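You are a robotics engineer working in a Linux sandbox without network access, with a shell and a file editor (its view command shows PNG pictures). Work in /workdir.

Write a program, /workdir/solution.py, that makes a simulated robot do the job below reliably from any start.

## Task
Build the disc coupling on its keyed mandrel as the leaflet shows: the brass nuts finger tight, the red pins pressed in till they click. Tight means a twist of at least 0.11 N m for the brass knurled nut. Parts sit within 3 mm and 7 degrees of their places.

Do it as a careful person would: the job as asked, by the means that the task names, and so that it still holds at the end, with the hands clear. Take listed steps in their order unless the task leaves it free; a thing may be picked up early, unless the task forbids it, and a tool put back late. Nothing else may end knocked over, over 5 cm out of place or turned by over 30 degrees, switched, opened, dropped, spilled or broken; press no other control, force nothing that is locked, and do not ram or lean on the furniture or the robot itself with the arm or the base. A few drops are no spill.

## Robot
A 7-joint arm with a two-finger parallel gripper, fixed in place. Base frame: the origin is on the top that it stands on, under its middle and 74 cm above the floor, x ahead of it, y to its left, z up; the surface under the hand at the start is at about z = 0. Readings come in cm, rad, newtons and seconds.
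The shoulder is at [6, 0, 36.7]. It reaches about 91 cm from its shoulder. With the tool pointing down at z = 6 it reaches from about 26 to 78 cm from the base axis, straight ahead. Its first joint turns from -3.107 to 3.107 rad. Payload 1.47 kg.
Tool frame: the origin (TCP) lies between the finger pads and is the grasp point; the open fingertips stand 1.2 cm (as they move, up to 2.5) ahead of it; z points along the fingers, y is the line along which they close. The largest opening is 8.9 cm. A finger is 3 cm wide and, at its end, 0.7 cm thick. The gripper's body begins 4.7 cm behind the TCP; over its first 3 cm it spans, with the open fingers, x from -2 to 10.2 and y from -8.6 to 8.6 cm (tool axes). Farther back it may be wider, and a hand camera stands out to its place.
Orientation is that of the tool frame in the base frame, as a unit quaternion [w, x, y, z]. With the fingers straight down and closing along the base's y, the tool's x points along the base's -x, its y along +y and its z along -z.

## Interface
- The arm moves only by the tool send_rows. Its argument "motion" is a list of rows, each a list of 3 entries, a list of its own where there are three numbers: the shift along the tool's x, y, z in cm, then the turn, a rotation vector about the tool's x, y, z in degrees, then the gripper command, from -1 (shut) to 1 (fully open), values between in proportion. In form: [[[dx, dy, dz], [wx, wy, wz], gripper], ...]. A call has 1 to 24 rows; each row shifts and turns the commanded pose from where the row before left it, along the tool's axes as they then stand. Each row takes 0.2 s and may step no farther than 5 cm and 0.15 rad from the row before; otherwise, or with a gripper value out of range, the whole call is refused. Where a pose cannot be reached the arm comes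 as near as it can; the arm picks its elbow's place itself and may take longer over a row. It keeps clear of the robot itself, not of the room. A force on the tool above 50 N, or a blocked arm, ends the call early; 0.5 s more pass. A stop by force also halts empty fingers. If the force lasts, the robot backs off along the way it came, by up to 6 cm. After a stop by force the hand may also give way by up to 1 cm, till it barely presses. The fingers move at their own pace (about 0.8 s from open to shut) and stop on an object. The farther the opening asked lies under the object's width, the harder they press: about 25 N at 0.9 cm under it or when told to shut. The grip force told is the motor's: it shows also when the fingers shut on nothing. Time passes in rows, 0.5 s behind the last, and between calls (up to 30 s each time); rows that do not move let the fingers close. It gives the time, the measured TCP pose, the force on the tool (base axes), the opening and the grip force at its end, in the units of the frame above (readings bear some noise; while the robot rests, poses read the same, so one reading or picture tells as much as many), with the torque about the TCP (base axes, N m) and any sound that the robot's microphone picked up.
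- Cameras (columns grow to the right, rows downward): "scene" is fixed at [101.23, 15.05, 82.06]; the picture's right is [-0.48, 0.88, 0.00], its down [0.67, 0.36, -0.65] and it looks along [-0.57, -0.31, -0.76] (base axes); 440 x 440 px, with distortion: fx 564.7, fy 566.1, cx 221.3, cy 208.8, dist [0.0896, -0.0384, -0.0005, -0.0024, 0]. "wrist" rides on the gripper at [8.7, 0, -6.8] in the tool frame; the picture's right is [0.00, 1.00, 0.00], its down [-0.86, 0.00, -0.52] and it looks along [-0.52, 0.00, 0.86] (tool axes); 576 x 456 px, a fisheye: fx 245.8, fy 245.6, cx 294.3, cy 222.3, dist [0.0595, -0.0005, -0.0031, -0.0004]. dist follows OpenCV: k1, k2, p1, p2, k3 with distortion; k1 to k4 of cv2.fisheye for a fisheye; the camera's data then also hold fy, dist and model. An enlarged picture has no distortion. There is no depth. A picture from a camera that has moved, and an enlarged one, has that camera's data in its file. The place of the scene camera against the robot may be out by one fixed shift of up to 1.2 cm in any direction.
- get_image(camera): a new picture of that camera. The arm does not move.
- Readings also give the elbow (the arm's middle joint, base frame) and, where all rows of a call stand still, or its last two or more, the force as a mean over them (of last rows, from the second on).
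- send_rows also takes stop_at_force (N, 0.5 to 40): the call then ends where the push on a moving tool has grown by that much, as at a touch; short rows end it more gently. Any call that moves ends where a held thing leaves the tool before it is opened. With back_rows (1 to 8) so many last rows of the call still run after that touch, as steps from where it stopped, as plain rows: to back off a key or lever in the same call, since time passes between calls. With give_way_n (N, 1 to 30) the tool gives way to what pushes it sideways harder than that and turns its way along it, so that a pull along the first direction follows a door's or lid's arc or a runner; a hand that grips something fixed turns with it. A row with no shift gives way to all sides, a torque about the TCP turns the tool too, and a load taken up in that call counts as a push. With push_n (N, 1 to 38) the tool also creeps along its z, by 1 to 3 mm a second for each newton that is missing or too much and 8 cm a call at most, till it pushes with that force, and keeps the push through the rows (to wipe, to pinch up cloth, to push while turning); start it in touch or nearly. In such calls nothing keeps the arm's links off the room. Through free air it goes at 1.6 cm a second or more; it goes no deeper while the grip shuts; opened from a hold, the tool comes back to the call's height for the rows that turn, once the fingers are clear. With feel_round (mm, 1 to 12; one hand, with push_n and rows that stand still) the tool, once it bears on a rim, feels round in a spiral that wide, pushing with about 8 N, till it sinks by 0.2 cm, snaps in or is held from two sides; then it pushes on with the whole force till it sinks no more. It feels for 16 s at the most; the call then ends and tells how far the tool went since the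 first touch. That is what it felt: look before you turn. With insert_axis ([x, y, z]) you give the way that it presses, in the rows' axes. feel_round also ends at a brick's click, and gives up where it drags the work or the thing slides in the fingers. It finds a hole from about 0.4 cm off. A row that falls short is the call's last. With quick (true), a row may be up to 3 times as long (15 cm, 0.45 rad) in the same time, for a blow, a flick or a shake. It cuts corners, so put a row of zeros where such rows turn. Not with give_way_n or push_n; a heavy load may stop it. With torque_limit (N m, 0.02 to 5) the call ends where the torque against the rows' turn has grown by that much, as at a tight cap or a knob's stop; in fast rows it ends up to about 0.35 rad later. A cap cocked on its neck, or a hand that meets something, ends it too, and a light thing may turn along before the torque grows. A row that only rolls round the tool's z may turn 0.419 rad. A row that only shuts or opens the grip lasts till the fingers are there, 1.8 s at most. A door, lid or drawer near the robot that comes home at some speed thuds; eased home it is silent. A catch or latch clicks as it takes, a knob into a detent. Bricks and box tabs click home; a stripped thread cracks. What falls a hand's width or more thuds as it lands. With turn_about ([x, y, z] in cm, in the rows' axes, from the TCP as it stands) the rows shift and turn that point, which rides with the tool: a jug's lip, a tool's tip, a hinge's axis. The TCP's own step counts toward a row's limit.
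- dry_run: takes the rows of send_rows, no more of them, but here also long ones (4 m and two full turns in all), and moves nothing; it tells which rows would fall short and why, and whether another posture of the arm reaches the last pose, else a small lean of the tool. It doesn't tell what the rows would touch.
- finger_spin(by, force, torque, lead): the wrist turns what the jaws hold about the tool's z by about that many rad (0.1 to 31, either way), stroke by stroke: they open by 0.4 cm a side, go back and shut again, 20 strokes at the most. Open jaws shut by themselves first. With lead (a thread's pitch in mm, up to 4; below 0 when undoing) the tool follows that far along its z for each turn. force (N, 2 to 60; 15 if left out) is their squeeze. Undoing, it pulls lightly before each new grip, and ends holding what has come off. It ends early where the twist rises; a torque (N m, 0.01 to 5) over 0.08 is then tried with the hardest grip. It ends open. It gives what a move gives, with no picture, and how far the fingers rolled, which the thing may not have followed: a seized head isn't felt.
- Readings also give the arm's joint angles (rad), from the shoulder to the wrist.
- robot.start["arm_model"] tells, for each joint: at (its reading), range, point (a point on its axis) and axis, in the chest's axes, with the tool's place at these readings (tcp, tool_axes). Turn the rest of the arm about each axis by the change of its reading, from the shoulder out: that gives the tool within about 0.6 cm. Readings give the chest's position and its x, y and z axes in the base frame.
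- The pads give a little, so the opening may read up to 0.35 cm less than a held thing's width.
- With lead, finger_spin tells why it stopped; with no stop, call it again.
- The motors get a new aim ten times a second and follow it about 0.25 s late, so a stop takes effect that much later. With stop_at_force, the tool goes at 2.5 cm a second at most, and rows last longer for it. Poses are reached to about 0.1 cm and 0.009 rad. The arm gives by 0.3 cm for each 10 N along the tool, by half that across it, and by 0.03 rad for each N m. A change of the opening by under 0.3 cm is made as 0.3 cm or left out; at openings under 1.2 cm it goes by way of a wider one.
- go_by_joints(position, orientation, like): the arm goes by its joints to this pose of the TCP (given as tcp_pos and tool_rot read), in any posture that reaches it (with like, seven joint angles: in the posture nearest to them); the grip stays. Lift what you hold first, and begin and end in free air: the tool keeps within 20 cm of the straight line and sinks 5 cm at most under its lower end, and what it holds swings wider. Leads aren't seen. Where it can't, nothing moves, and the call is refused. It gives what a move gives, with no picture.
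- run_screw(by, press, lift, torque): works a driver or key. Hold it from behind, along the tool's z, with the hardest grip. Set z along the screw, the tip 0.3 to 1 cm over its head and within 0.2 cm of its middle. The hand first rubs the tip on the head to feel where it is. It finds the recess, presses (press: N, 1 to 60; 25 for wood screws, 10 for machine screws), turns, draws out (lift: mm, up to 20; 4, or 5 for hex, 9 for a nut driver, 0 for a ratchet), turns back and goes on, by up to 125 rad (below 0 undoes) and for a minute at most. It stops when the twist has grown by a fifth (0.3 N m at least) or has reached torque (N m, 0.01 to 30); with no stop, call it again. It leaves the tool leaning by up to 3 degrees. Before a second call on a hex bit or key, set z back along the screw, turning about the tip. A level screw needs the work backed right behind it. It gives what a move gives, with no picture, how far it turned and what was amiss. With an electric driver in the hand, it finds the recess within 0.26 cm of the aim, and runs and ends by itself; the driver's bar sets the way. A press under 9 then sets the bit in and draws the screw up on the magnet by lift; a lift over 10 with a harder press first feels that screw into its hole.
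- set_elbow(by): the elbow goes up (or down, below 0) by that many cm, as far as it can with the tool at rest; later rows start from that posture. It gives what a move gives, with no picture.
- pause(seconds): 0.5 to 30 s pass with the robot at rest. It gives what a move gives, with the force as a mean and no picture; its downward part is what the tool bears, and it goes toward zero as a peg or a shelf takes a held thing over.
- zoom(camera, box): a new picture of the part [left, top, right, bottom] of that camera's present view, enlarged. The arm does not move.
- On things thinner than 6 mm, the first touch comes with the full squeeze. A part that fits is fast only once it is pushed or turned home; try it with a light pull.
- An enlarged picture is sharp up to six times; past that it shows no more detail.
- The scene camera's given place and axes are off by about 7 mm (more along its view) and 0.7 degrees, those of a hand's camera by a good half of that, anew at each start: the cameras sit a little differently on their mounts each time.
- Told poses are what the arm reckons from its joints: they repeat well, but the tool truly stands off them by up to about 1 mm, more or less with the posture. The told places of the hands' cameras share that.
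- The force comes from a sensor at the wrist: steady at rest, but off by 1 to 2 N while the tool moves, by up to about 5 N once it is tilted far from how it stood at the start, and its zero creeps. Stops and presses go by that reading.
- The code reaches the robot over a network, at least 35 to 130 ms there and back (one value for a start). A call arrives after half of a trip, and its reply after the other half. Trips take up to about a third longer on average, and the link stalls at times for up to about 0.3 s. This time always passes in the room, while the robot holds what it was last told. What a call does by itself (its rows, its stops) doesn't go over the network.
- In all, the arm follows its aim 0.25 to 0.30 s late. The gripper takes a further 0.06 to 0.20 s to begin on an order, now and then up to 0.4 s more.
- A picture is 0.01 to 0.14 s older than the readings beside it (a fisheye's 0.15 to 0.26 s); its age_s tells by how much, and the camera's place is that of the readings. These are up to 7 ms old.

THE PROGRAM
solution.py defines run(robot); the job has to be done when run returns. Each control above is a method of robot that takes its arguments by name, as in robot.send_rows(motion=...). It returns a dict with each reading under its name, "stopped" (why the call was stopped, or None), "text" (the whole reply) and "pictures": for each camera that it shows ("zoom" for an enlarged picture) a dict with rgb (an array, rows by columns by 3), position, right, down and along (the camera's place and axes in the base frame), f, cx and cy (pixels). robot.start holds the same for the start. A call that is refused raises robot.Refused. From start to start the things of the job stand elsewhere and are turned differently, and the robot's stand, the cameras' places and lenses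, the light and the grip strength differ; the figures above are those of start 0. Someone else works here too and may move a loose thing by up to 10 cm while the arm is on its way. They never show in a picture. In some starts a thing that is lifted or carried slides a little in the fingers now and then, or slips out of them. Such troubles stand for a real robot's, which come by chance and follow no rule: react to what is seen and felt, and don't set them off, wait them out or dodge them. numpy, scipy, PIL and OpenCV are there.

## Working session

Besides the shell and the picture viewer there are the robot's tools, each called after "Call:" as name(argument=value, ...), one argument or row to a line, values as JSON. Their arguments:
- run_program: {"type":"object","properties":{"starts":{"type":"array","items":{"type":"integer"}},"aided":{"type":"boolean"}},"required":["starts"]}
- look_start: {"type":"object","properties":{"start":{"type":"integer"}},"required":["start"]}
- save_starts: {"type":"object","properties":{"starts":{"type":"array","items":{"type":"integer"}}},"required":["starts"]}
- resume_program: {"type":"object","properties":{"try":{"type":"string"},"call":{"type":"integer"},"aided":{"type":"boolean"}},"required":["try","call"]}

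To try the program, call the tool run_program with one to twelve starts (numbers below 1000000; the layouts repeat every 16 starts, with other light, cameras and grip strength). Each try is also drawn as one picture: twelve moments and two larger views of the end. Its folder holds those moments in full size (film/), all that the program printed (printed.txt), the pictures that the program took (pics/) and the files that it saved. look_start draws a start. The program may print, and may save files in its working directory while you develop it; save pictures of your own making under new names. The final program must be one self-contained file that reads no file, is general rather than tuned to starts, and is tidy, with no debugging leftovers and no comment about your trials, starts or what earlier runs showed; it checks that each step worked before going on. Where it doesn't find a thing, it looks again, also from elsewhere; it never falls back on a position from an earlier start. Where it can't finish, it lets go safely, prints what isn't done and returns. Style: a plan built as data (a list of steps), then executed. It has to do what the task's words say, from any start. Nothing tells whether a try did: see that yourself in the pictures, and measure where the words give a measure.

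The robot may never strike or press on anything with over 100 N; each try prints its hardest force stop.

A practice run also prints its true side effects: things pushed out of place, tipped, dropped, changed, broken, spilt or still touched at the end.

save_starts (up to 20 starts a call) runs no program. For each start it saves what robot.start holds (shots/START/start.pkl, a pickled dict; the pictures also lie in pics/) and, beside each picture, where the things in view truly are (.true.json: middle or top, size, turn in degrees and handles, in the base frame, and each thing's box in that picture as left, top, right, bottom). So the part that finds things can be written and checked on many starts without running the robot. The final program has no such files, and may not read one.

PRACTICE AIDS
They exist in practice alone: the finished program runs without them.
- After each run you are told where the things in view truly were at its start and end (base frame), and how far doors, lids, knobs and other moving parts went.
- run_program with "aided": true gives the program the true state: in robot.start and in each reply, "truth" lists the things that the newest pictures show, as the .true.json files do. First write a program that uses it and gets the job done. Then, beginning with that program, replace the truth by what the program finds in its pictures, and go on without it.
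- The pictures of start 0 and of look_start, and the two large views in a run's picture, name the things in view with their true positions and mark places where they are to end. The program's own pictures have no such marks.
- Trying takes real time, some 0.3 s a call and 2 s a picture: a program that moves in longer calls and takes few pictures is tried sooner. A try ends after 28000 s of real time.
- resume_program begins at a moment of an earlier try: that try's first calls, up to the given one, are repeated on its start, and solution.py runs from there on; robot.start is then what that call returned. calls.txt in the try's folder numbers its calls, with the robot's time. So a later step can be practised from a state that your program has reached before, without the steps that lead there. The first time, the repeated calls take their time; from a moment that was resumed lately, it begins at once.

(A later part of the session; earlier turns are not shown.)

```bash
cd /workdir; cat src/c_vision.py
```

```text
# ---------------------------------------------------------------- pictures

Body = namedtuple("Body", "shape pose")
Fit = namedtuple("Fit", "pose quality")


def sample(image, pixels):
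    """The image's values at an array of (column, row) places."""
    flat = np.asarray(pixels, np.float32).reshape(-1, 2)
    padded = np.zeros((-(-len(flat) // 512) * 512 or 512, 2), np.float32)
    padded[:len(flat)] = flat
    values = cv2.remap(image, padded.reshape(-1, 512, 2), None, cv2.INTER_LINEAR,
                       borderMode=cv2.BORDER_REPLICATE)
    return values.reshape(len(padded), -1)[:len(flat)].reshape(pixels.shape[:-1] + image.shape[2:])


def chroma(rgb):
    """Red against green and blue against green, whatever the brightness."""
    return (rgb[..., ::2] - rgb[..., 1:2]) / (rgb.sum(axis=-1, keepdims=True) + 0.06)


def edge_features(rgb):
    return np.dstack([(rgb.mean(axis=2) + 0.02) ** 0.6, 1.2 * chroma(rgb)]).astype(np.float32)


def edge_field(features, floor):
    """Edge strength (0 to 1) times the cosine and sine of twice the gradient's angle."""
    dx, dy = (cv2.Sobel(features, cv2.CV_32F, *order, scale=1 / 8) for order in ((1, 0), (0, 1)))
    xx, yy, xy = (dx * dx).sum(axis=2), (dy * dy).sum(axis=2), (dx * dy).sum(axis=2)
    return np.dstack([xx - yy, 2 * xy]) / (xx + yy + floor ** 2)[..., None]


class Mount:
    """By how much a camera truly stands off its told pose."""

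    def __init__(self):
        self.error = np.eye(4)


class Shot:
    """A picture with its camera and the bodies that block its view, such as the hand."""

    def __init__(self, picture, mount, hand=None):
        self.lens = {key: value for key, value in picture.items() if key != "rgb"}
        self.rgb = np.asarray(picture["rgb"], np.float32) / 255
        axes = np.column_stack([picture["right"], picture["down"], picture["along"]])
        self.told = frame(picture["position"], Rotation.from_matrix(axes).as_matrix())
        self.mount, self.hand, self.blockers = mount, hand, [hand] if hand else []
        self.smooth = cv2.GaussianBlur(self.rgb, (0, 0), 0.8)
        self.features = edge_features(self.smooth)

    @property
    def pose(self):
        return self.told @ self.mount.error

    @property
    def eye(self):
        return self.pose[:3, 3]

    def project(self, points, camera=None):
        local = apply(inverse(self.pose if camera is None else camera), points)
        lens, flat, depth = self.lens, local[..., :2], local[..., 2:]
        if lens.get("model") == "fisheye":
            radius = np.linalg.norm(flat, axis=-1, keepdims=True) + 1e-9
            angle = np.minimum(np.arctan2(radius, depth), 1.5)
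            flat = flat * angle * np.polyval([*lens["dist"][::-1], 1], angle ** 2) / radius
        else:
            flat = flat / np.maximum(depth, 1e-3)
            if lens.get("model") == "radial":
                square = np.minimum((flat ** 2).sum(axis=-1, keepdims=True), 1.0)
                flat = flat * (1 + square * (lens["dist"][0] + square * lens["dist"][1]))
        return flat * [lens["f"], lens.get("fy", lens["f"])] + [lens["cx"], lens["cy"]]

    def contains(self, pixels, border=3):
        height, width = self.rgb.shape[:2]
        inside = ((pixels > border) & (pixels < [width - 1 - border, height - 1 - border]))
        inside = inside.all(axis=-1)
        if self.lens.get("model") == "fisheye":
            centre = [self.lens["cx"], self.lens["cy"]]
            inside &= np.linalg.norm(pixels - centre, axis=-1) < 1.05 * self.lens["f"]
        return inside

    def scale(self, point):
        """Pixels per cm at a point."""
        local = apply(inverse(self.pose), point)
        fisheye = self.lens.get("model") == "fisheye"
        return self.lens["f"] / max(np.linalg.norm(local) if fisheye else local[2], 1.0)

    def sees(self, points, others=()):
        seen = self.contains(self.project(points))
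        for shape, pose in [*others, *self.blockers]:
            back = inverse(pose)
            seen &= ~shape.hides(apply(back, points), apply(back, self.eye), 0.03)
        return seen

    def visible_edges(self, body, others=()):
        """The body's edge samples, in its own frame, that nothing hides."""
        eye = apply(inverse(body.pose), self.eye)
        edges = body.shape.edges(eye)
        edges = edges[~body.shape.hides(edges[:, :3], eye, -0.03)]
        return edges[self.sees(apply(body.pose, edges[:, :3]), others)]

    def outline(self, edges):
        """Where edge samples fall in the picture, and their normals there."""
        pixels = self.project(edges[..., :3])
        along = self.project(edges[..., :3] + 0.01 * edges[..., 3:]) - pixels
        along /= np.linalg.norm(along, axis=-1, keepdims=True) + 1e-12
        return pixels, along[..., ::-1] * [1, -1]

    def nearest_edges(self, pixels, normals, reach):
        """Offset along each normal to the most likely edge, and that edge's contrast."""
        steps = np.arange(-reach - 2, reach + 3)
        places = pixels[:, None] + steps[:, None] * normals[:, None]
        beside = (normals[:, ::-1] * [1, -1])[:, None]
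        profile = sum(sample(self.features, places + k * beside) for k in (-1.5, 0, 1.5)) / 3
        slope = np.linalg.norm(profile[:, 2:] - profile[:, :-2], axis=-1)
        before, middle, after = slope[:, :-2], slope[:, 1:-1], slope[:, 2:]
        peaks = (middle >= before) & (middle >= after)
        merit = peaks * np.sqrt(middle) * np.exp(-1.4 * (steps[2:-2] / reach) ** 2)
        best = np.arange(len(pixels)), merit.argmax(axis=1)
        bend = np.minimum(before[best] - 2 * middle[best] + after[best], -1e-6)
        offset = steps[2:-2][best[1]] + np.clip(0.5 * (before[best] - after[best]) / bend, -1, 1)
        return offset, middle[best] * peaks[best]


Match = namedtuple("Match", "shot points targets normals weights scale")


def match_edges(body, shot, others, reach):
    """Pairs the body's visible edge samples with edges up to `reach` cm from them."""
    edges = shot.visible_edges(body, others)
    scale = shot.scale(body.pose[:3, 3])
    pixels, normals = shot.outline(moved(body.pose, edges))
    offset, contrast = shot.nearest_edges(pixels, normals, max(3, int(reach * scale)))
    return Match(shot, edges[:, :3], pixels + offset[:, None] * normals, normals,
                 np.clip((contrast - 0.012) / 0.04, 0, 1), scale)


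def misses(match, pose, camera=None):
    """How far, in pixels, the samples lie from their edges."""
    pixels = match.shot.project(apply(pose, match.points), camera)
    return ((pixels - match.targets) * match.normals).sum(axis=1)


def support(matches, pose):
    """The share of the edge samples that lie on a clear edge."""
    hits = np.concatenate([(abs(misses(m, pose)) < max(1.0, 0.03 * m.scale)) * m.weights
                           for m in matches])
    return float(hits.sum() / max(len(hits), 25))


def robust_step(residuals, weights, noise, value, spread):
    """Re-weighted least squares about `value`, whose prior is zero give or take `spread`."""
    base = residuals(value)
    slopes = np.column_stack([(residuals(value + step) - base) / 1e-4
                              for step in 1e-4 * np.eye(len(value))])
    change = np.zeros(len(value))
    for _ in range(5):
        trust = weights / (1 + ((base + slopes @ change) / noise) ** 2) / (4 * noise) ** 2
        weighted = slopes.T * trust
        change = np.linalg.solve(weighted @ slopes + np.diag(spread ** -2.0),
                                 -weighted @ base - value / spread ** 2)
    return value + change


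def refine(body, shots, spread, others=(), pivot=None, start=None, reach=0.2):
    """Fits a body's pose to pictures.

    The pose may differ from `body.pose` by about `spread`: shifts along and turns about the
    axes of the frame `pivot`.  The search begins at `start`.
    """
    pivot = frame(body.pose[:3, 3]) if pivot is None else pivot
    spread, rest = np.asarray(spread, float), inverse(pivot) @ body.pose

    def pose_at(value):
        return pivot @ twist(value) @ rest

    value = np.zeros(6) if start is None else untwist(inverse(pivot) @ start @ inverse(rest))
    for span in np.geomspace(reach, 0.05, 5):
        matches = [match_edges(Body(body.shape, pose_at(value)), s, others, span) for s in shots]
        noise = np.concatenate([np.full(len(m.points), max(0.5, span * m.scale / 5))
                                for m in matches])
        value = robust_step(lambda v: np.concatenate([misses(m, pose_at(v)) for m in matches]),
                            np.concatenate([m.weights for m in matches]), noise, value, spread)
    return Fit(pose_at(value), support(matches, pose_at(value)))


def best_guesses(body, shot, pivot, ranges, others=(), count=4):
    """Tries a grid of poses about `pivot` and returns the best, unlike each other.

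    `ranges` maps an axis (0 to 2 shifts, 3 to 5 turns) to its half range and step.
    """
    axes = [np.arange(-int(half / step + 0.5), int(half / step + 0.5) + 1) * step
            for half, step in (ranges.get(axis, (0, 1)) for axis in range(6))]
    steps = np.array([ranges.get(axis, (0, 1))[1] for axis in range(6)])
    edges = shot.visible_edges(body, others)
    if len(edges) < 10:
        return [body.pose]
    rest = inverse(pivot) @ body.pose
    edges = moved(rest, edges[::len(edges) // 160 + 1])
    blur = max(0.7, 0.5 * min(ranges[a][1] for a in ranges if a < 3) * shot.scale(pivot[:3, 3]))
    field = cv2.GaussianBlur(edge_field(shot.features, 0.012), (0, 0), blur)
    shifts = np.array(list(product(*axes[:3])))
    values, scores = [], []
    for rotation in product(*axes[3:]):
        turned = moved(pivot @ turn(*rotation), edges)
        normals = shot.outline(turned)[1]
        wanted = np.column_stack([normals[:, 0] ** 2 - normals[:, 1] ** 2, 2 * normals.prod(1)])
        pixels = shot.project(turned[:, :3] + (shifts @ pivot[:3, :3].T)[:, None])
        scores.append((sample(field, pixels) * wanted).sum(axis=2).mean(axis=1))
        values.append(np.hstack([shifts, np.tile(rotation, (len(shifts), 1))]))
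    values, scores, guesses = np.vstack(values), np.concatenate(scores), []
    for _ in range(count):
        value = values[scores.argmax()]
        guesses.append(pivot @ twist(value) @ rest)
        scores[(abs(values - value) / steps).max(axis=1) < 1.5] = -1
    return guesses


def locate(body, shots, ranges, spread, others=(), pivot=None):
    """A coarse search in the first picture, then the best fit to all of them."""
    pivot = frame(body.pose[:3, 3]) if pivot is None else pivot
    fits = [refine(body, shots, spread, others, pivot, guess, reach=1.3 * ranges[0][1] + 0.02)
            for guess in best_guesses(body, shots[0], pivot, ranges, others)]
    return max(fits, key=lambda fit: fit.quality)


def locate_plate(plate, shot, reach):
    ranges = {0: (reach, 0.25), 1: (reach, 0.25), 2: (1.5, 0.5), 5: (4 * reach * DEG, 2.5 * DEG)}
    return locate(Body(SHAPES["mandrel"], plate), [shot], ranges, [3, 3, 2, 0.02, 0.02, 1])


def calibrate(mount, plate, shots):
    """Fits the camera's mounting error and the plate's place together to several views."""
    shape = SHAPES["mandrel"]
    spread = np.array([0.5] * 3 + [0.01] * 3 + [5, 5, 0.005, 1e-3, 1e-3, 1])
    fits = [(shot, locate_plate(plate, shot, 1.5)) for shot in shots]
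    views = [(shot, fit.pose) for shot, fit in fits if fit.quality > 0.5]
    if len(views) < 2:
        raise Setback("the mandrel's plate is not in clear view")
    value = np.concatenate([untwist(mount.error), np.zeros(6)])

    def residuals(v):
        return np.concatenate([misses(m, plate @ twist(v[6:]), m.shot.told @ twist(v[:6]))
                               for m in matches])

    matches = [match_edges(Body(shape, pose), shot, (), 0.06) for shot, pose in views]
    for noise in (20, 5, 1.5, 0.8, 0.6, 0.6):
        value = robust_step(residuals, np.concatenate([m.weights for m in matches]), noise,
                            value, spread)
        mount.error, pose = twist(value[:6]), plate @ twist(value[6:])
        if noise < 1:
            matches = [match_edges(Body(shape, pose), shot, (), 0.1) for shot, _ in views]
    return Fit(levelled(pose), support(matches, pose))


def brightness(shots, points, others=()):
    """Median brightness of those of the points that the pictures show; None if too few."""
    values = np.concatenate([sample(shot.smooth, shot.project(points)).mean(axis=1)
                             [shot.sees(points, others)] for shot in shots])
    return float(np.median(values)) if len(values) >= 3 else None


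def turn_to_key(plate, shots):
    """The plate's pose, of two like ones, that has the black key on its x axis."""
    key = [(1.15, 0, z) for z in np.arange(2, 7, 0.5)]
    post = Body(Shape([(disc(0.95), 0, MANDREL_TOP)]), plate)
    return min((plate, plate @ turn(z=np.pi)),
               key=lambda pose: brightness(shots, apply(pose, key), [post]) or 1)
```

```bash
cd /workdir; cat src/d_arm.py src/e_bench.py
```

```text
# ---------------------------------------------------------------- the arm

class Kinematics:
    """The arm's model, for many postures at once."""

    def __init__(self, start):
        model, chest = start["arm_model"], np.array(start["chest position"])
        self.rest = np.array(model["at"])
        self.low, self.high = np.array(model["range"]).T + [[0.06], [-0.06]]
        self.points = np.array(model["point"]) + chest
        self.axes = np.array(model["axis"]) / np.linalg.norm(model["axis"], axis=1)[:, None]
        self.tool = frame(np.array(model["tcp"]) + chest,
                          Rotation.from_matrix(np.array(model["tool_axes"]).T).as_matrix())
        self.shoulder = self.points[1]

    def forward(self, joints):
        """Tool poses, and a point on and the direction of each joint's axis."""
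        rotation, offset = np.tile(np.eye(3), (len(joints), 1, 1)), np.zeros((len(joints), 3))
        points, axes = [], []
        for point, axis, angle in zip(self.points, self.axes, (joints - self.rest).T):
            points.append(rotation @ point + offset)
            axes.append(rotation @ axis)
            rotation = rotation @ Rotation.from_rotvec(angle[:, None] * axis).as_matrix()
            offset = points[-1] - rotation @ point
        poses = np.tile(np.eye(4), (len(joints), 1, 1))
        poses[:, :3, :3], poses[:, :3, 3] = rotation, offset
        return poses @ self.tool, np.stack(points, axis=1), np.stack(axes, axis=1)

    def descend(self, targets, joints, rounds=40):
        """Damped least squares from the given postures; also tells which arrived."""
        joints = np.clip(joints, self.low, self.high)
        for _ in range(rounds):
            poses, points, axes = self.forward(joints)
            turns = targets[:, :3, :3] @ poses[:, :3, :3].transpose(0, 2, 1)
            error = np.hstack([(targets[:, :3, 3] - poses[:, :3, 3]) / 30,
                               Rotation.from_matrix(turns).as_rotvec()])
            if abs(error).max() < 1e-4:
                break
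            slopes = np.concatenate([np.cross(axes, poses[:, None, :3, 3] - points) / 30, axes], 2)
            ease = np.tile([1, 1, 0.3, 1, 0.7, 1, 1], (len(joints), 1))
            for _ in range(2):
                eased = slopes * ease[..., None]
                normal = eased.transpose(0, 2, 1) @ eased + 4e-4 * np.eye(6)
                step = (eased @ np.linalg.solve(normal, error[..., None]))[..., 0] * ease
                ease = ease * ~(((joints <= self.low) & (step < 0))
                                | ((joints >= self.high) & (step > 0)))
            step /= np.maximum(1, abs(step).max(axis=1) / 0.4)[:, None]
            joints = np.clip(joints + step, self.low, self.high)
        return joints, np.linalg.norm(error, axis=1) < 2e-3

    def strain(self, joints):
        """How far a posture is from an easy one: elbow up, joints well within their ranges."""
        room = np.minimum(joints - self.low, self.high - joints)
        return (abs(joints[..., 2]) + 0.3 * abs(joints[..., 4])
                + 3 * np.clip(0.3 - room, 0, None).sum(axis=-1)
                + 3 * np.clip(0.8 - joints[..., 3], 0, None))

    def wrist(self, poses):
        """Where the wrist is, from the shoulder, for each tool pose."""
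        return poses[:, :3, 3] - 22 * poses[:, :3, 2] - self.shoulder

    def solve(self, targets):
        """The easiest posture for each pose, and its strain (infinite if out of reach)."""
        targets = np.asarray(targets)
        bearing = np.arctan2(*self.wrist(targets)[:, 1::-1].T)
        heading = np.arctan2(targets[:, 0, 1], -targets[:, 1, 1])
        seeds = np.tile([0, 0.3, 0, 2.1, 0, 0.7, 0], (3, len(targets), 1))
        seeds[..., 0] = bearing
        seeds[..., 6] = wrap(bearing - heading + np.array([[0], [0.9], [-0.9]]))
        joints, arrived = self.descend(np.tile(targets, (3, 1, 1)), seeds.reshape(-1, 7))
        strain = np.where(arrived, self.strain(joints), np.inf).reshape(3, -1)
        best = strain.argmin(axis=0), np.arange(len(targets))
        return joints.reshape(3, -1, 7)[best], strain[best]

    def follow(self, target, joints):
        """The posture near `joints` that reaches the pose, or None."""
        joints, arrived = self.descend(target[None], np.array([joints], float))
        return joints[0] if arrived[0] else None


class Refusal(Setback):
    """The robot would not make a move."""


class Arm:
    """The robot's controls, in terms of poses, with its latest readings."""

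    def __init__(self, robot):
        self.robot, self.model = robot, Kinematics(robot.start)
        self.mount, self.grip = Mount(), 1.0
        self.note(robot.start)
        self.aimed, self.wide = self.pose, Shot(robot.start["pictures"]["wrist"], self.mount)
        self.camera = inverse(self.pose) @ self.wide.told

    def note(self, reply):
        w, x, y, z = reply["tool_rot"]
        self.pose = frame(reply["tcp_pos"], Rotation.from_quat([x, y, z, w]).as_matrix())
        self.joints, self.opening = np.array(reply["joint angles"]), reply["opening"]
        self.force = np.array(reply.get("mean force", reply["wrist_force"]))
        self.reply = reply
        return reply

    def command(self, name, **arguments):
        try:
            return self.note(getattr(self.robot, name)(**arguments))
        except self.robot.Refused as refusal:
            raise Refusal(f"{name} was refused: {refusal}") from None

    def rows(self, start, target, step):
        """Rows along the straight line between two poses."""
        change = untwist(inverse(start) @ target)
        count = int(np.ceil(max(np.linalg.norm(change[:3]) / step,
                                np.linalg.norm(change[3:]) / 0.12, 1)))
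        turns = Rotation.from_rotvec(np.arange(count)[:, None] * change[3:] / count)
        return [[offset.tolist(), (change[3:] / count / DEG).tolist(), self.grip]
                for offset in turns.inv().apply(change[:3] / count)]

    def still(self, count):
        return [[[0, 0, 0], [0, 0, 0], self.grip]] * count

    def glide(self, target, step=2.0, **options):
        """Moves in a straight line; tells whether it got there without being stopped.

        Rows count from the commanded pose, about which the arm scatters a little, so only a
        share of the last miss is made good.
        """
        start = between(self.aimed, self.pose, 0.3)
        rows, self.aimed = self.rows(start, target, step), target
        for first in range(0, len(rows), 24):
            if self.command("send_rows", motion=rows[first:first + 24], **options)["stopped"]:
                way, gone = (target - start)[:3, 3], (self.pose - start)[:3, 3]
                self.aimed = between(start, target, np.clip(gone @ way / (way @ way + 1e-9), 0, 1))
                return False
        return True

    def can_glide(self, target):
        rows = self.rows(self.pose, target, 5.0)
        return len(rows) <= 24 and not self.robot.dry_run(motion=rows).get("would fall short")

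    def swing(self, posture):
        """Goes by the joints, in legs short enough to keep to an even course."""
        legs = int(np.ceil((abs(posture - self.joints) / [*[0.8] * 6, 1.7]).max()))
        for joints in np.linspace(self.joints, posture, legs + 1)[1:]:
            course = self.model.forward(np.linspace(self.joints, joints, 3)[1:])[0]
            x, y, z, w = Rotation.from_matrix(course[-1, :3, :3]).as_quat().tolist()
            try:
                self.command("go_by_joints", position=course[-1, :3, 3].tolist(),
                             orientation=[w, x, y, z], like=joints.tolist())
                self.aimed = self.pose if self.reply["stopped"] else course[-1]
            except Refusal:
                for pose in course:
                    if not (self.can_glide(pose) and self.glide(pose)):
                        raise
            if self.reply["stopped"]:
                raise Setback(f"the arm was stopped on its way: {self.reply['stopped']}")

    def jaws(self, opening):
        self.grip = float(np.clip(2 * opening / MAX_OPENING - 1, -1, 1))
        self.command("send_rows", motion=self.still(1))

    def settle(self):
        self.command("pause", seconds=0.5)

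    def hand(self):
        return Body(hand_shape(self.opening), self.pose)

    def picture(self):
        return Shot(self.robot.get_image(camera="wrist")["pictures"]["wrist"], self.mount,
                    self.hand())

    def close_up(self, points, margin=0.5):
        """An enlarged picture that takes in the points and `margin` cm round them."""
        camera = self.pose @ self.camera @ self.mount.error
        points = np.reshape(points, (-1, 3))
        pixels = self.wide.project(points, camera)
        border = margin * self.wide.lens["f"] / np.linalg.norm(points[0] - camera[:3, 3])
        half = np.clip(np.ptp(pixels, axis=0).max() / 2 + border, 46, 165)
        size = np.array(self.wide.rgb.shape[1::-1])
        centre = np.clip((pixels.min(axis=0) + pixels.max(axis=0)) / 2, half, size - half)
        box = [int(value) for value in (*(centre - half), *(centre + half))]
        return Shot(self.robot.zoom(camera="wrist", box=box)["pictures"]["zoom"], self.mount,
                    self.hand())


# ---------------------------------------------------------------- the bench

SEARCH_RANGE, TAPE_TINT = 46, (0.125, -0.185)
WAIST = {"spacer bush": BUSH_HEIGHT / 2, "brass nut": NUT_HEIGHT / 2, "red pin": 2.6}
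RADIUS = {"spacer bush": 0.7, "brass nut": 0.8, "red pin": 0.7}
# For each kind, the height of its telling outline and the turn after which that repeats.
OUTLINES = {"pin block": (2.4, np.pi), "nut block": (1.0, np.pi),
            "studded hub": (HUB_HEIGHT, THIRD), "drilled hub": (FLANGE, THIRD),
            "flex ring": (RING_THICKNESS, THIRD), "brass nut": (NUT_HEIGHT, DEG),
            "spacer bush": (BUSH_HEIGHT, DEG)}
UPRIGHT = [0.3, 0.3, 0.01, 1e-4, 1e-4, 0.1]


class Grid:
    """Square cells over a patch of the bench; arrays on it are indexed [y, x]."""

    def __init__(self, centre, half, cell):
        self.cell, self.size = cell, int(2 * half / cell)
        self.corner = np.asarray(centre[:2], float) - half

    def points(self, z):
        x, y = np.meshgrid(*(self.corner[:, None] + self.cell * np.arange(self.size)))
        return np.dstack([x, y, np.full_like(x, z)])

    def place(self, row, column):
        return self.corner + self.cell * np.array([column, row])

    def index(self, points):
        cells = np.rint((points[..., :2] - self.corner) / self.cell).astype(int)
        cells = np.clip(cells, 0, self.size - 1)
        return cells[..., 1], cells[..., 0]

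    def stencil(self, half):
        steps = self.cell * np.arange(-int(half / self.cell), int(half / self.cell) + 1)
        return np.meshgrid(steps, steps)

    def grow(self, mask, by):
        """The mask grown by so many cm, or shrunk if that is negative."""
        if by < 0:
            return ~self.grow(mask == 0, -by)
        distance = cv2.distanceTransform((mask == 0).astype(np.uint8), cv2.DIST_L2, 5)
        return distance * self.cell <= by

    def peaks(self, score, floor, apart, count):
        score, found = score.copy(), []
        while len(found) < count and score.max() > floor:
            row, column = np.unravel_index(score.argmax(), score.shape)
            found.append((row, column))
            cv2.circle(score, (int(column), int(row)), int(apart / self.cell), -1, -1)
        return found


def mean_over(image, stencil):
    return cv2.filter2D(image.astype(np.float32), -1, (stencil / stencil.sum()).astype(np.float32),
                        borderType=cv2.BORDER_CONSTANT)


def plate_guesses(shots):
    """Likely poses of the mandrel's plate: blue rectangles of its size with green round them."""
    grid = Grid((10, 0), 85, 0.5)
    points, blue, green, views = grid.points(PLATE_TOP), 0, 0, 0
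    for shot in shots:
        pixels = shot.project(points)
        rgb = sample(shot.smooth, pixels)
        seen = shot.contains(pixels) & (rgb.mean(axis=2) > 0.12)
        red_tint, blue_tint = np.moveaxis(chroma(rgb), 2, 0)
        blue = blue + seen * ((blue_tint > 0.03) & (red_tint < -0.05))
        green = green + seen * ((blue_tint < -0.02) & (red_tint < -0.03))
        views = views + seen
    blue, green = blue / np.maximum(views, 1), green / np.maximum(views, 1)
    x, y = grid.stencil(10)
    yaws, scores = np.arange(0, np.pi, 7.5 * DEG), []
    for yaw in yaws:
        distance = slab(-4.8, 4.8, -5.2, 5.2)(*polar(np.hypot(x, y), np.arctan2(y, x) - yaw))
        scores.append(mean_over(blue - green, distance < 0)
                      + mean_over(green - blue, (distance > 0) & (distance < 2)))
    scores = np.array(scores)
    return [shift(*grid.place(*cell)) @ turn(z=yaws[scores[:, cell[0], cell[1]].argmax()])
            for cell in grid.peaks(scores.max(axis=0), 0.7, 8, 3)]


def bench_tint(shots, plate):
    """The chroma of the bench top, as seen round the plate."""
    places = apply(plate, [(*polar(radius, angle), 0) for radius in (9, 12, 15)
                           for angle in np.arange(0, 2 * np.pi, 0.1)])
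    return np.median(np.vstack([chroma(sample(shot.smooth, shot.project(places)))
                                [shot.sees(places)] for shot in shots]), axis=0)


def patches(mask, area):
    """The mask without its specks and without patches smaller than `area`."""
    mask = cv2.morphologyEx(mask.astype(np.uint8), cv2.MORPH_OPEN, np.ones((3, 3)))
    _, labels, stats, _ = cv2.connectedComponentsWithStats(mask)
    return mask & (stats[:, cv2.CC_STAT_AREA] > area)[labels]


def bare_bench(shot, tint, known):
    """The pixels that show the bare bench top, the yellow tape on it or the `known` points."""
    colour, lit = chroma(shot.smooth) - tint, shot.smooth.mean(axis=2) > 0.09
    bare = patches(lit & (np.linalg.norm(colour, axis=2) < 0.042), 150)
    marks = patches(lit & (np.linalg.norm(colour - TAPE_TINT, axis=2) < 0.045), 300)
    pixels = shot.project(known)
    marks[tuple(pixels[shot.contains(pixels, 0)].astype(int).T[::-1])] = 1
    return (bare | cv2.dilate(marks, np.ones((9, 9)))).astype(np.float32)


def carve(grid, shots, tint, plate, known):
    """How high unknown things may stand on each cell, and on which cells parts may lie.

    Air is free where some picture shows the bare bench through it.  A large hidden area is
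    taken for a leaflet, whose face leans away from the plate.
    """
    masks, ground = [bare_bench(shot, tint, known) for shot in shots], grid.points(0)

    def free(points):
        pixels = [shot.project(points) for shot in shots]
        return np.any([(sample(mask, where) > 0.7) & shot.contains(where)
                       for shot, mask, where in zip(shots, masks, pixels)], axis=0)

    bare = grid.grow(grid.grow(free(ground), -0.5), 0.5)
    outline = cv2.convexHull(cv2.findNonZero(bare.astype(np.uint8)))
    top = grid.grow(cv2.fillConvexPoly(np.zeros(bare.shape, np.uint8), outline, 1), -1.5)
    hidden = ~bare
    for shot, mask in zip(shots, masks):
        pixels = shot.project(ground)
        fingertips = shot.project(apply(shot.hand.pose, (FINGER_HALF_WIDTH, 0, 2.5)))[1]
        hidden |= (shot.contains(pixels) & (pixels[..., 1] < fingertips - 15)
                   & (sample(mask, pixels) < 0.5))
    from_stand = STAND.solids[0][0](ground[..., 0], ground[..., 1])
    hidden &= from_stand > 3
    large = hidden & grid.grow(grid.grow(hidden, -8), 11)
    large = top & grid.grow(grid.grow(large, 5), -5)
    heights, small = np.float32(STAND_TOP * (from_stand < 0.2)), top & hidden & ~large
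    levels = [0.8, 1.2, *np.arange(1.6, 4.1, 0.6), *np.arange(5, 10)]
    for z, above in zip(levels, levels[1:]):
        heights[small] = np.where(free(ground[small] + z * UP), heights[small], above)
    heights = np.maximum(heights, 7 * (grid.grow(heights > 6.5, 1) & (from_stand > 2)))
    heights[np.linalg.norm(ground, axis=2) < COLUMN_RADIUS] = COLUMN_TOP
    inward = -np.sign((ground - plate[:3, 3]) @ plate[:3, 0])[..., None] * plate[:3, 0]
    behind = large.copy()
    for depth in np.arange(0.5, 10, 0.5):
        heights[behind] = min(TALLEST, 3 * depth + 1)
        behind &= large[grid.index(ground + depth * inward)]
    return heights, top & ~grid.grow(large, -1.5) & (from_stand > 0)


def from_above(grid, shots, z, values):
    """The mean over the pictures of `values` of each, laid flat on the plane at height z."""
    points = grid.points(z)
    total, views = np.zeros((2, *points.shape[:2], 2), np.float32)
    for shot in shots:
        coarse = shot.contains(shot.project(points[::8, ::8]))
        left, top, width, height = 8 * np.array(cv2.boundingRect(coarse.astype(np.uint8)))
        window = np.s_[top:top + height, left:left + width]
        if width:
            pixels = shot.project(points[window])
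            seen = shot.contains(pixels)[..., None]
            total[window] += seen * values(shot, pixels)
            views[window] += seen
    return total / np.maximum(views, 1.3)


def outline_guesses(grid, shots, shape, z, yaws, count):
    """Upright poses where the edges of a shape at height z match those in the pictures."""
    field = from_above(grid, shots, z, lambda s, at: edge_field(sample(s.features, at), 0.015))
    field = cv2.GaussianBlur(field, (0, 0), 0.7)
    middle, scores = int(shape.extent / grid.cell) + 1, []
    for yaw in yaws:
        edges = moved(turn(z=yaw), shape.rims[abs(shape.rims[:, 2] - z) < 0.1])
        columns, rows = (np.rint(edges[:, :2] / grid.cell).astype(int) + middle).T
        kernel = np.zeros((2 * middle + 1, 2 * middle + 1, 2), np.float32)
        dx, dy = edges[:, 3:5].T
        wanted = np.column_stack([dy ** 2 - dx ** 2, -2 * dx * dy])
        np.add.at(kernel, (rows, columns), wanted / len(edges))
        scores.append(sum(cv2.filter2D(field[..., k], -1, kernel[..., k]) for k in (0, 1)))
    scores = np.array(scores)
    return [shift(*grid.place(*cell)) @ turn(z=yaws[scores[:, cell[0], cell[1]].argmax()])
            for cell in grid.peaks(scores.max(axis=0), 0.15, 1.2, count)]


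class Part:
    """A thing of the job, where it was last seen and, on the stack, which slot it takes."""

    def __init__(self, kind, pose, slot=None):
        self.kind, self.shape, self.pose, self.slot = kind, SHAPES[kind], pose, slot

    @property
    def body(self):
        return Body(self.shape, self.pose)

    @property
    def middle(self):
        """The middle of a sleeve or of a pin's head; for other things, that of the foot."""
        return apply(self.pose, (0, 0, WAIST.get(self.kind, 0)))

    @property
    def upright(self):
        return self.pose[2, 2] > 0.95

    @property
    def heading(self):
        """The way that the lower end of a part on its side points."""
        return np.arctan2(-self.pose[1, 2], -self.pose[0, 2])

    @property
    def points(self):
        return apply(self.pose, self.shape.skin)

    def covers(self, place, margin=0.4):
        """Whether the part, seen from above, comes within `margin` of a place."""
        points = np.vstack([self.points, self.middle])
        return np.hypot(*(points[:, :2] - place[:2]).T).min() < margin


def joined(parts):
    """Upright parts as one body, in the frame of the first."""
    def placed(outline, back):
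        return lambda x, y: outline(*(row[0] * x + row[1] * y + row[3] for row in back[:2]))

    solids, rims, barrels = [], [], []
    for part in parts:
        local = inverse(parts[0].pose) @ part.pose
        solids += [(placed(outline, inverse(local)), bottom + local[2, 3], top + local[2, 3])
                   for outline, bottom, top in part.shape.solids]
        barrels += [(*apply(local, (x, y, 0))[:2], radius, bottom + local[2, 3], top + local[2, 3])
                    for x, y, radius, bottom, top in part.shape.barrels]
        rims.append(moved(local, part.shape.rims))
    return Body(Shape(solids, rims, barrels), parts[0].pose)


def lying(kind, place, heading=0.0, pitch=0.0):
    """The pose of a sleeve or pin on its side, with its lower end towards `heading`."""
    return (shift(*place[:2], RADIUS[kind] + 0.45 * abs(pitch)) @ turn(z=heading)
            @ turn(y=-np.pi / 2 - pitch) @ shift(z=-WAIST[kind]))


def shank_heading(head, shots):
    """The way from a pin's head along which a narrow streak stands out from its ground."""
    headings = np.arange(0, 2 * np.pi, 4 * DEG)
    strip = np.array([[(x, y, 0) for x in np.arange(1.0, 2.3, 0.2)] for y in (-0.55, 0, 0.55)])
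    points, score = np.array([head + apply(turn(z=heading), strip) for heading in headings]), 0
    for shot in shots:
        left, middle, right = np.moveaxis(sample(shot.features, shot.project(points)), 1, 0)
        score += np.minimum(*np.linalg.norm([middle - left, middle - right], axis=-1)).mean(axis=1)
    return headings[(score + np.roll(score, 1) + np.roll(score, -1)).argmax()]


def locate_lying(kind, place, heading, shots, plate, others=()):
    """Fits a sleeve or pin on its side, flat or propped on the plate."""
    flat = lying(kind, place, heading)
    propped = SHAPES["mandrel"].covers(apply(inverse(plate), flat[:3, 3]), 0.1)
    part = Part(kind, lying(kind, place, heading, 22 * DEG * propped))
    ranges = {0: (0.3, 0.1), 1: (0.3, 0.1), 5: (10 * DEG, 3 * DEG)}
    spread = [0.3, 0.3, 0.02 + 0.1 * propped, 1e-4, 0.005 + 0.1 * propped, 0.2]
    return locate(part.body, shots, ranges, spread, others, frame(part.middle) @ turn(z=heading))


def turn_to_keyway(pose, shots, others=()):
    """The hub's pose among three like ones that has the dark keyway on its x axis."""
    slot = [(x, y, HUB_HEIGHT) for x in (1.13, 1.2, 1.27) for y in (-0.15, 0, 0.15)]
    poses = [pose @ turn(z=angle) for angle in KEY_SIDE]
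    return min(poses, key=lambda p: brightness(shots, apply(p, slot), others) or 1)


def top_tint(part, shots, tint):
    """How much redder and bluer than the bench a sleeve's top looks in each picture."""
    points = apply(part.pose, arc(0.55, 2 * WAIST[part.kind], 12)[:, :3])
    return np.array([np.median(chroma(sample(shot.smooth, shot.project(points))), axis=0) - tint
                     for shot in shots]).T


def facing(shots, place):
    """The pictures that show a place, the one from straightest above first."""
    return sorted((shot for shot in shots if shot.sees(np.array([place], float))[0]),
                  key=lambda shot: np.hypot(*(shot.eye - place)[:2]))


def find_pins(shots, plate, is_open):
    grid, pins = Grid(plate[:3, 3], SEARCH_RANGE, 0.125), []
    redness = from_above(grid, shots, 1.0, lambda shot, at: chroma(sample(shot.smooth, at)))
    redness = mean_over(np.minimum(redness[..., 0], 0.4), disc(0.6)(*grid.stencil(0.7)) < 0)
    for cell in grid.peaks(redness, 0.23, 1.2, 12):
        head = np.array([*grid.place(*cell), 0.9])
        views = facing(shots, head)[:3]
        if views and is_open(head):
            fit = locate_lying("red pin", head, shank_heading(head, views), views, plate)
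            if fit.quality > 0.3:
                pins.append(Part("red pin", fit.pose))
    return pins


def rate_upright(kind, shots, plate, tint, is_open):
    """Upright things of a kind that the pictures may show, each with the quality of its fit."""
    (z, symmetry), sleeve = OUTLINES[kind], kind in WAIST
    grid = Grid(plate[:3, 3], SEARCH_RANGE, 0.125 if sleeve else 0.2)
    yaws = np.arange(0, symmetry, 4 * DEG)
    for guess in outline_guesses(grid, shots, SHAPES[kind], z, yaws, 20 if sleeve else 2):
        views = facing(shots, guess[:3, 3])[:3]
        if views and is_open(guess[:3, 3]):
            pose, quality = refine(Body(SHAPES[kind], guess), views, UPRIGHT, reach=0.25)
            part = Part(kind, turn_to_keyway(pose, views) if "hub" in kind else pose)
            if sleeve:
                red, blue = top_tint(part, views, tint)
                quality += 0.15 if (blue.min() < -0.02) == (kind == "brass nut") else -0.1
                quality *= red.max() > 0.03
            yield quality, part


def find_parts(shots, plate, tint, is_open):
    """The loose things that stand or lie wherever `is_open` allows, the surest first."""
    found = find_pins(shots, plate, is_open)

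    def vacant(place):
        return is_open(place) and not any(part.covers(place) for part in found)

    for kinds in (OUTLINES.keys() - WAIST.keys(), OUTLINES.keys() & WAIST.keys()):
        rated = [pair for kind in kinds for pair in rate_upright(kind, shots, plate, tint, vacant)]
        for quality, part in sorted(rated, key=lambda pair: -pair[0]):
            if quality > 0.6 and vacant(part.middle):
                found.append(part)
    return found
```

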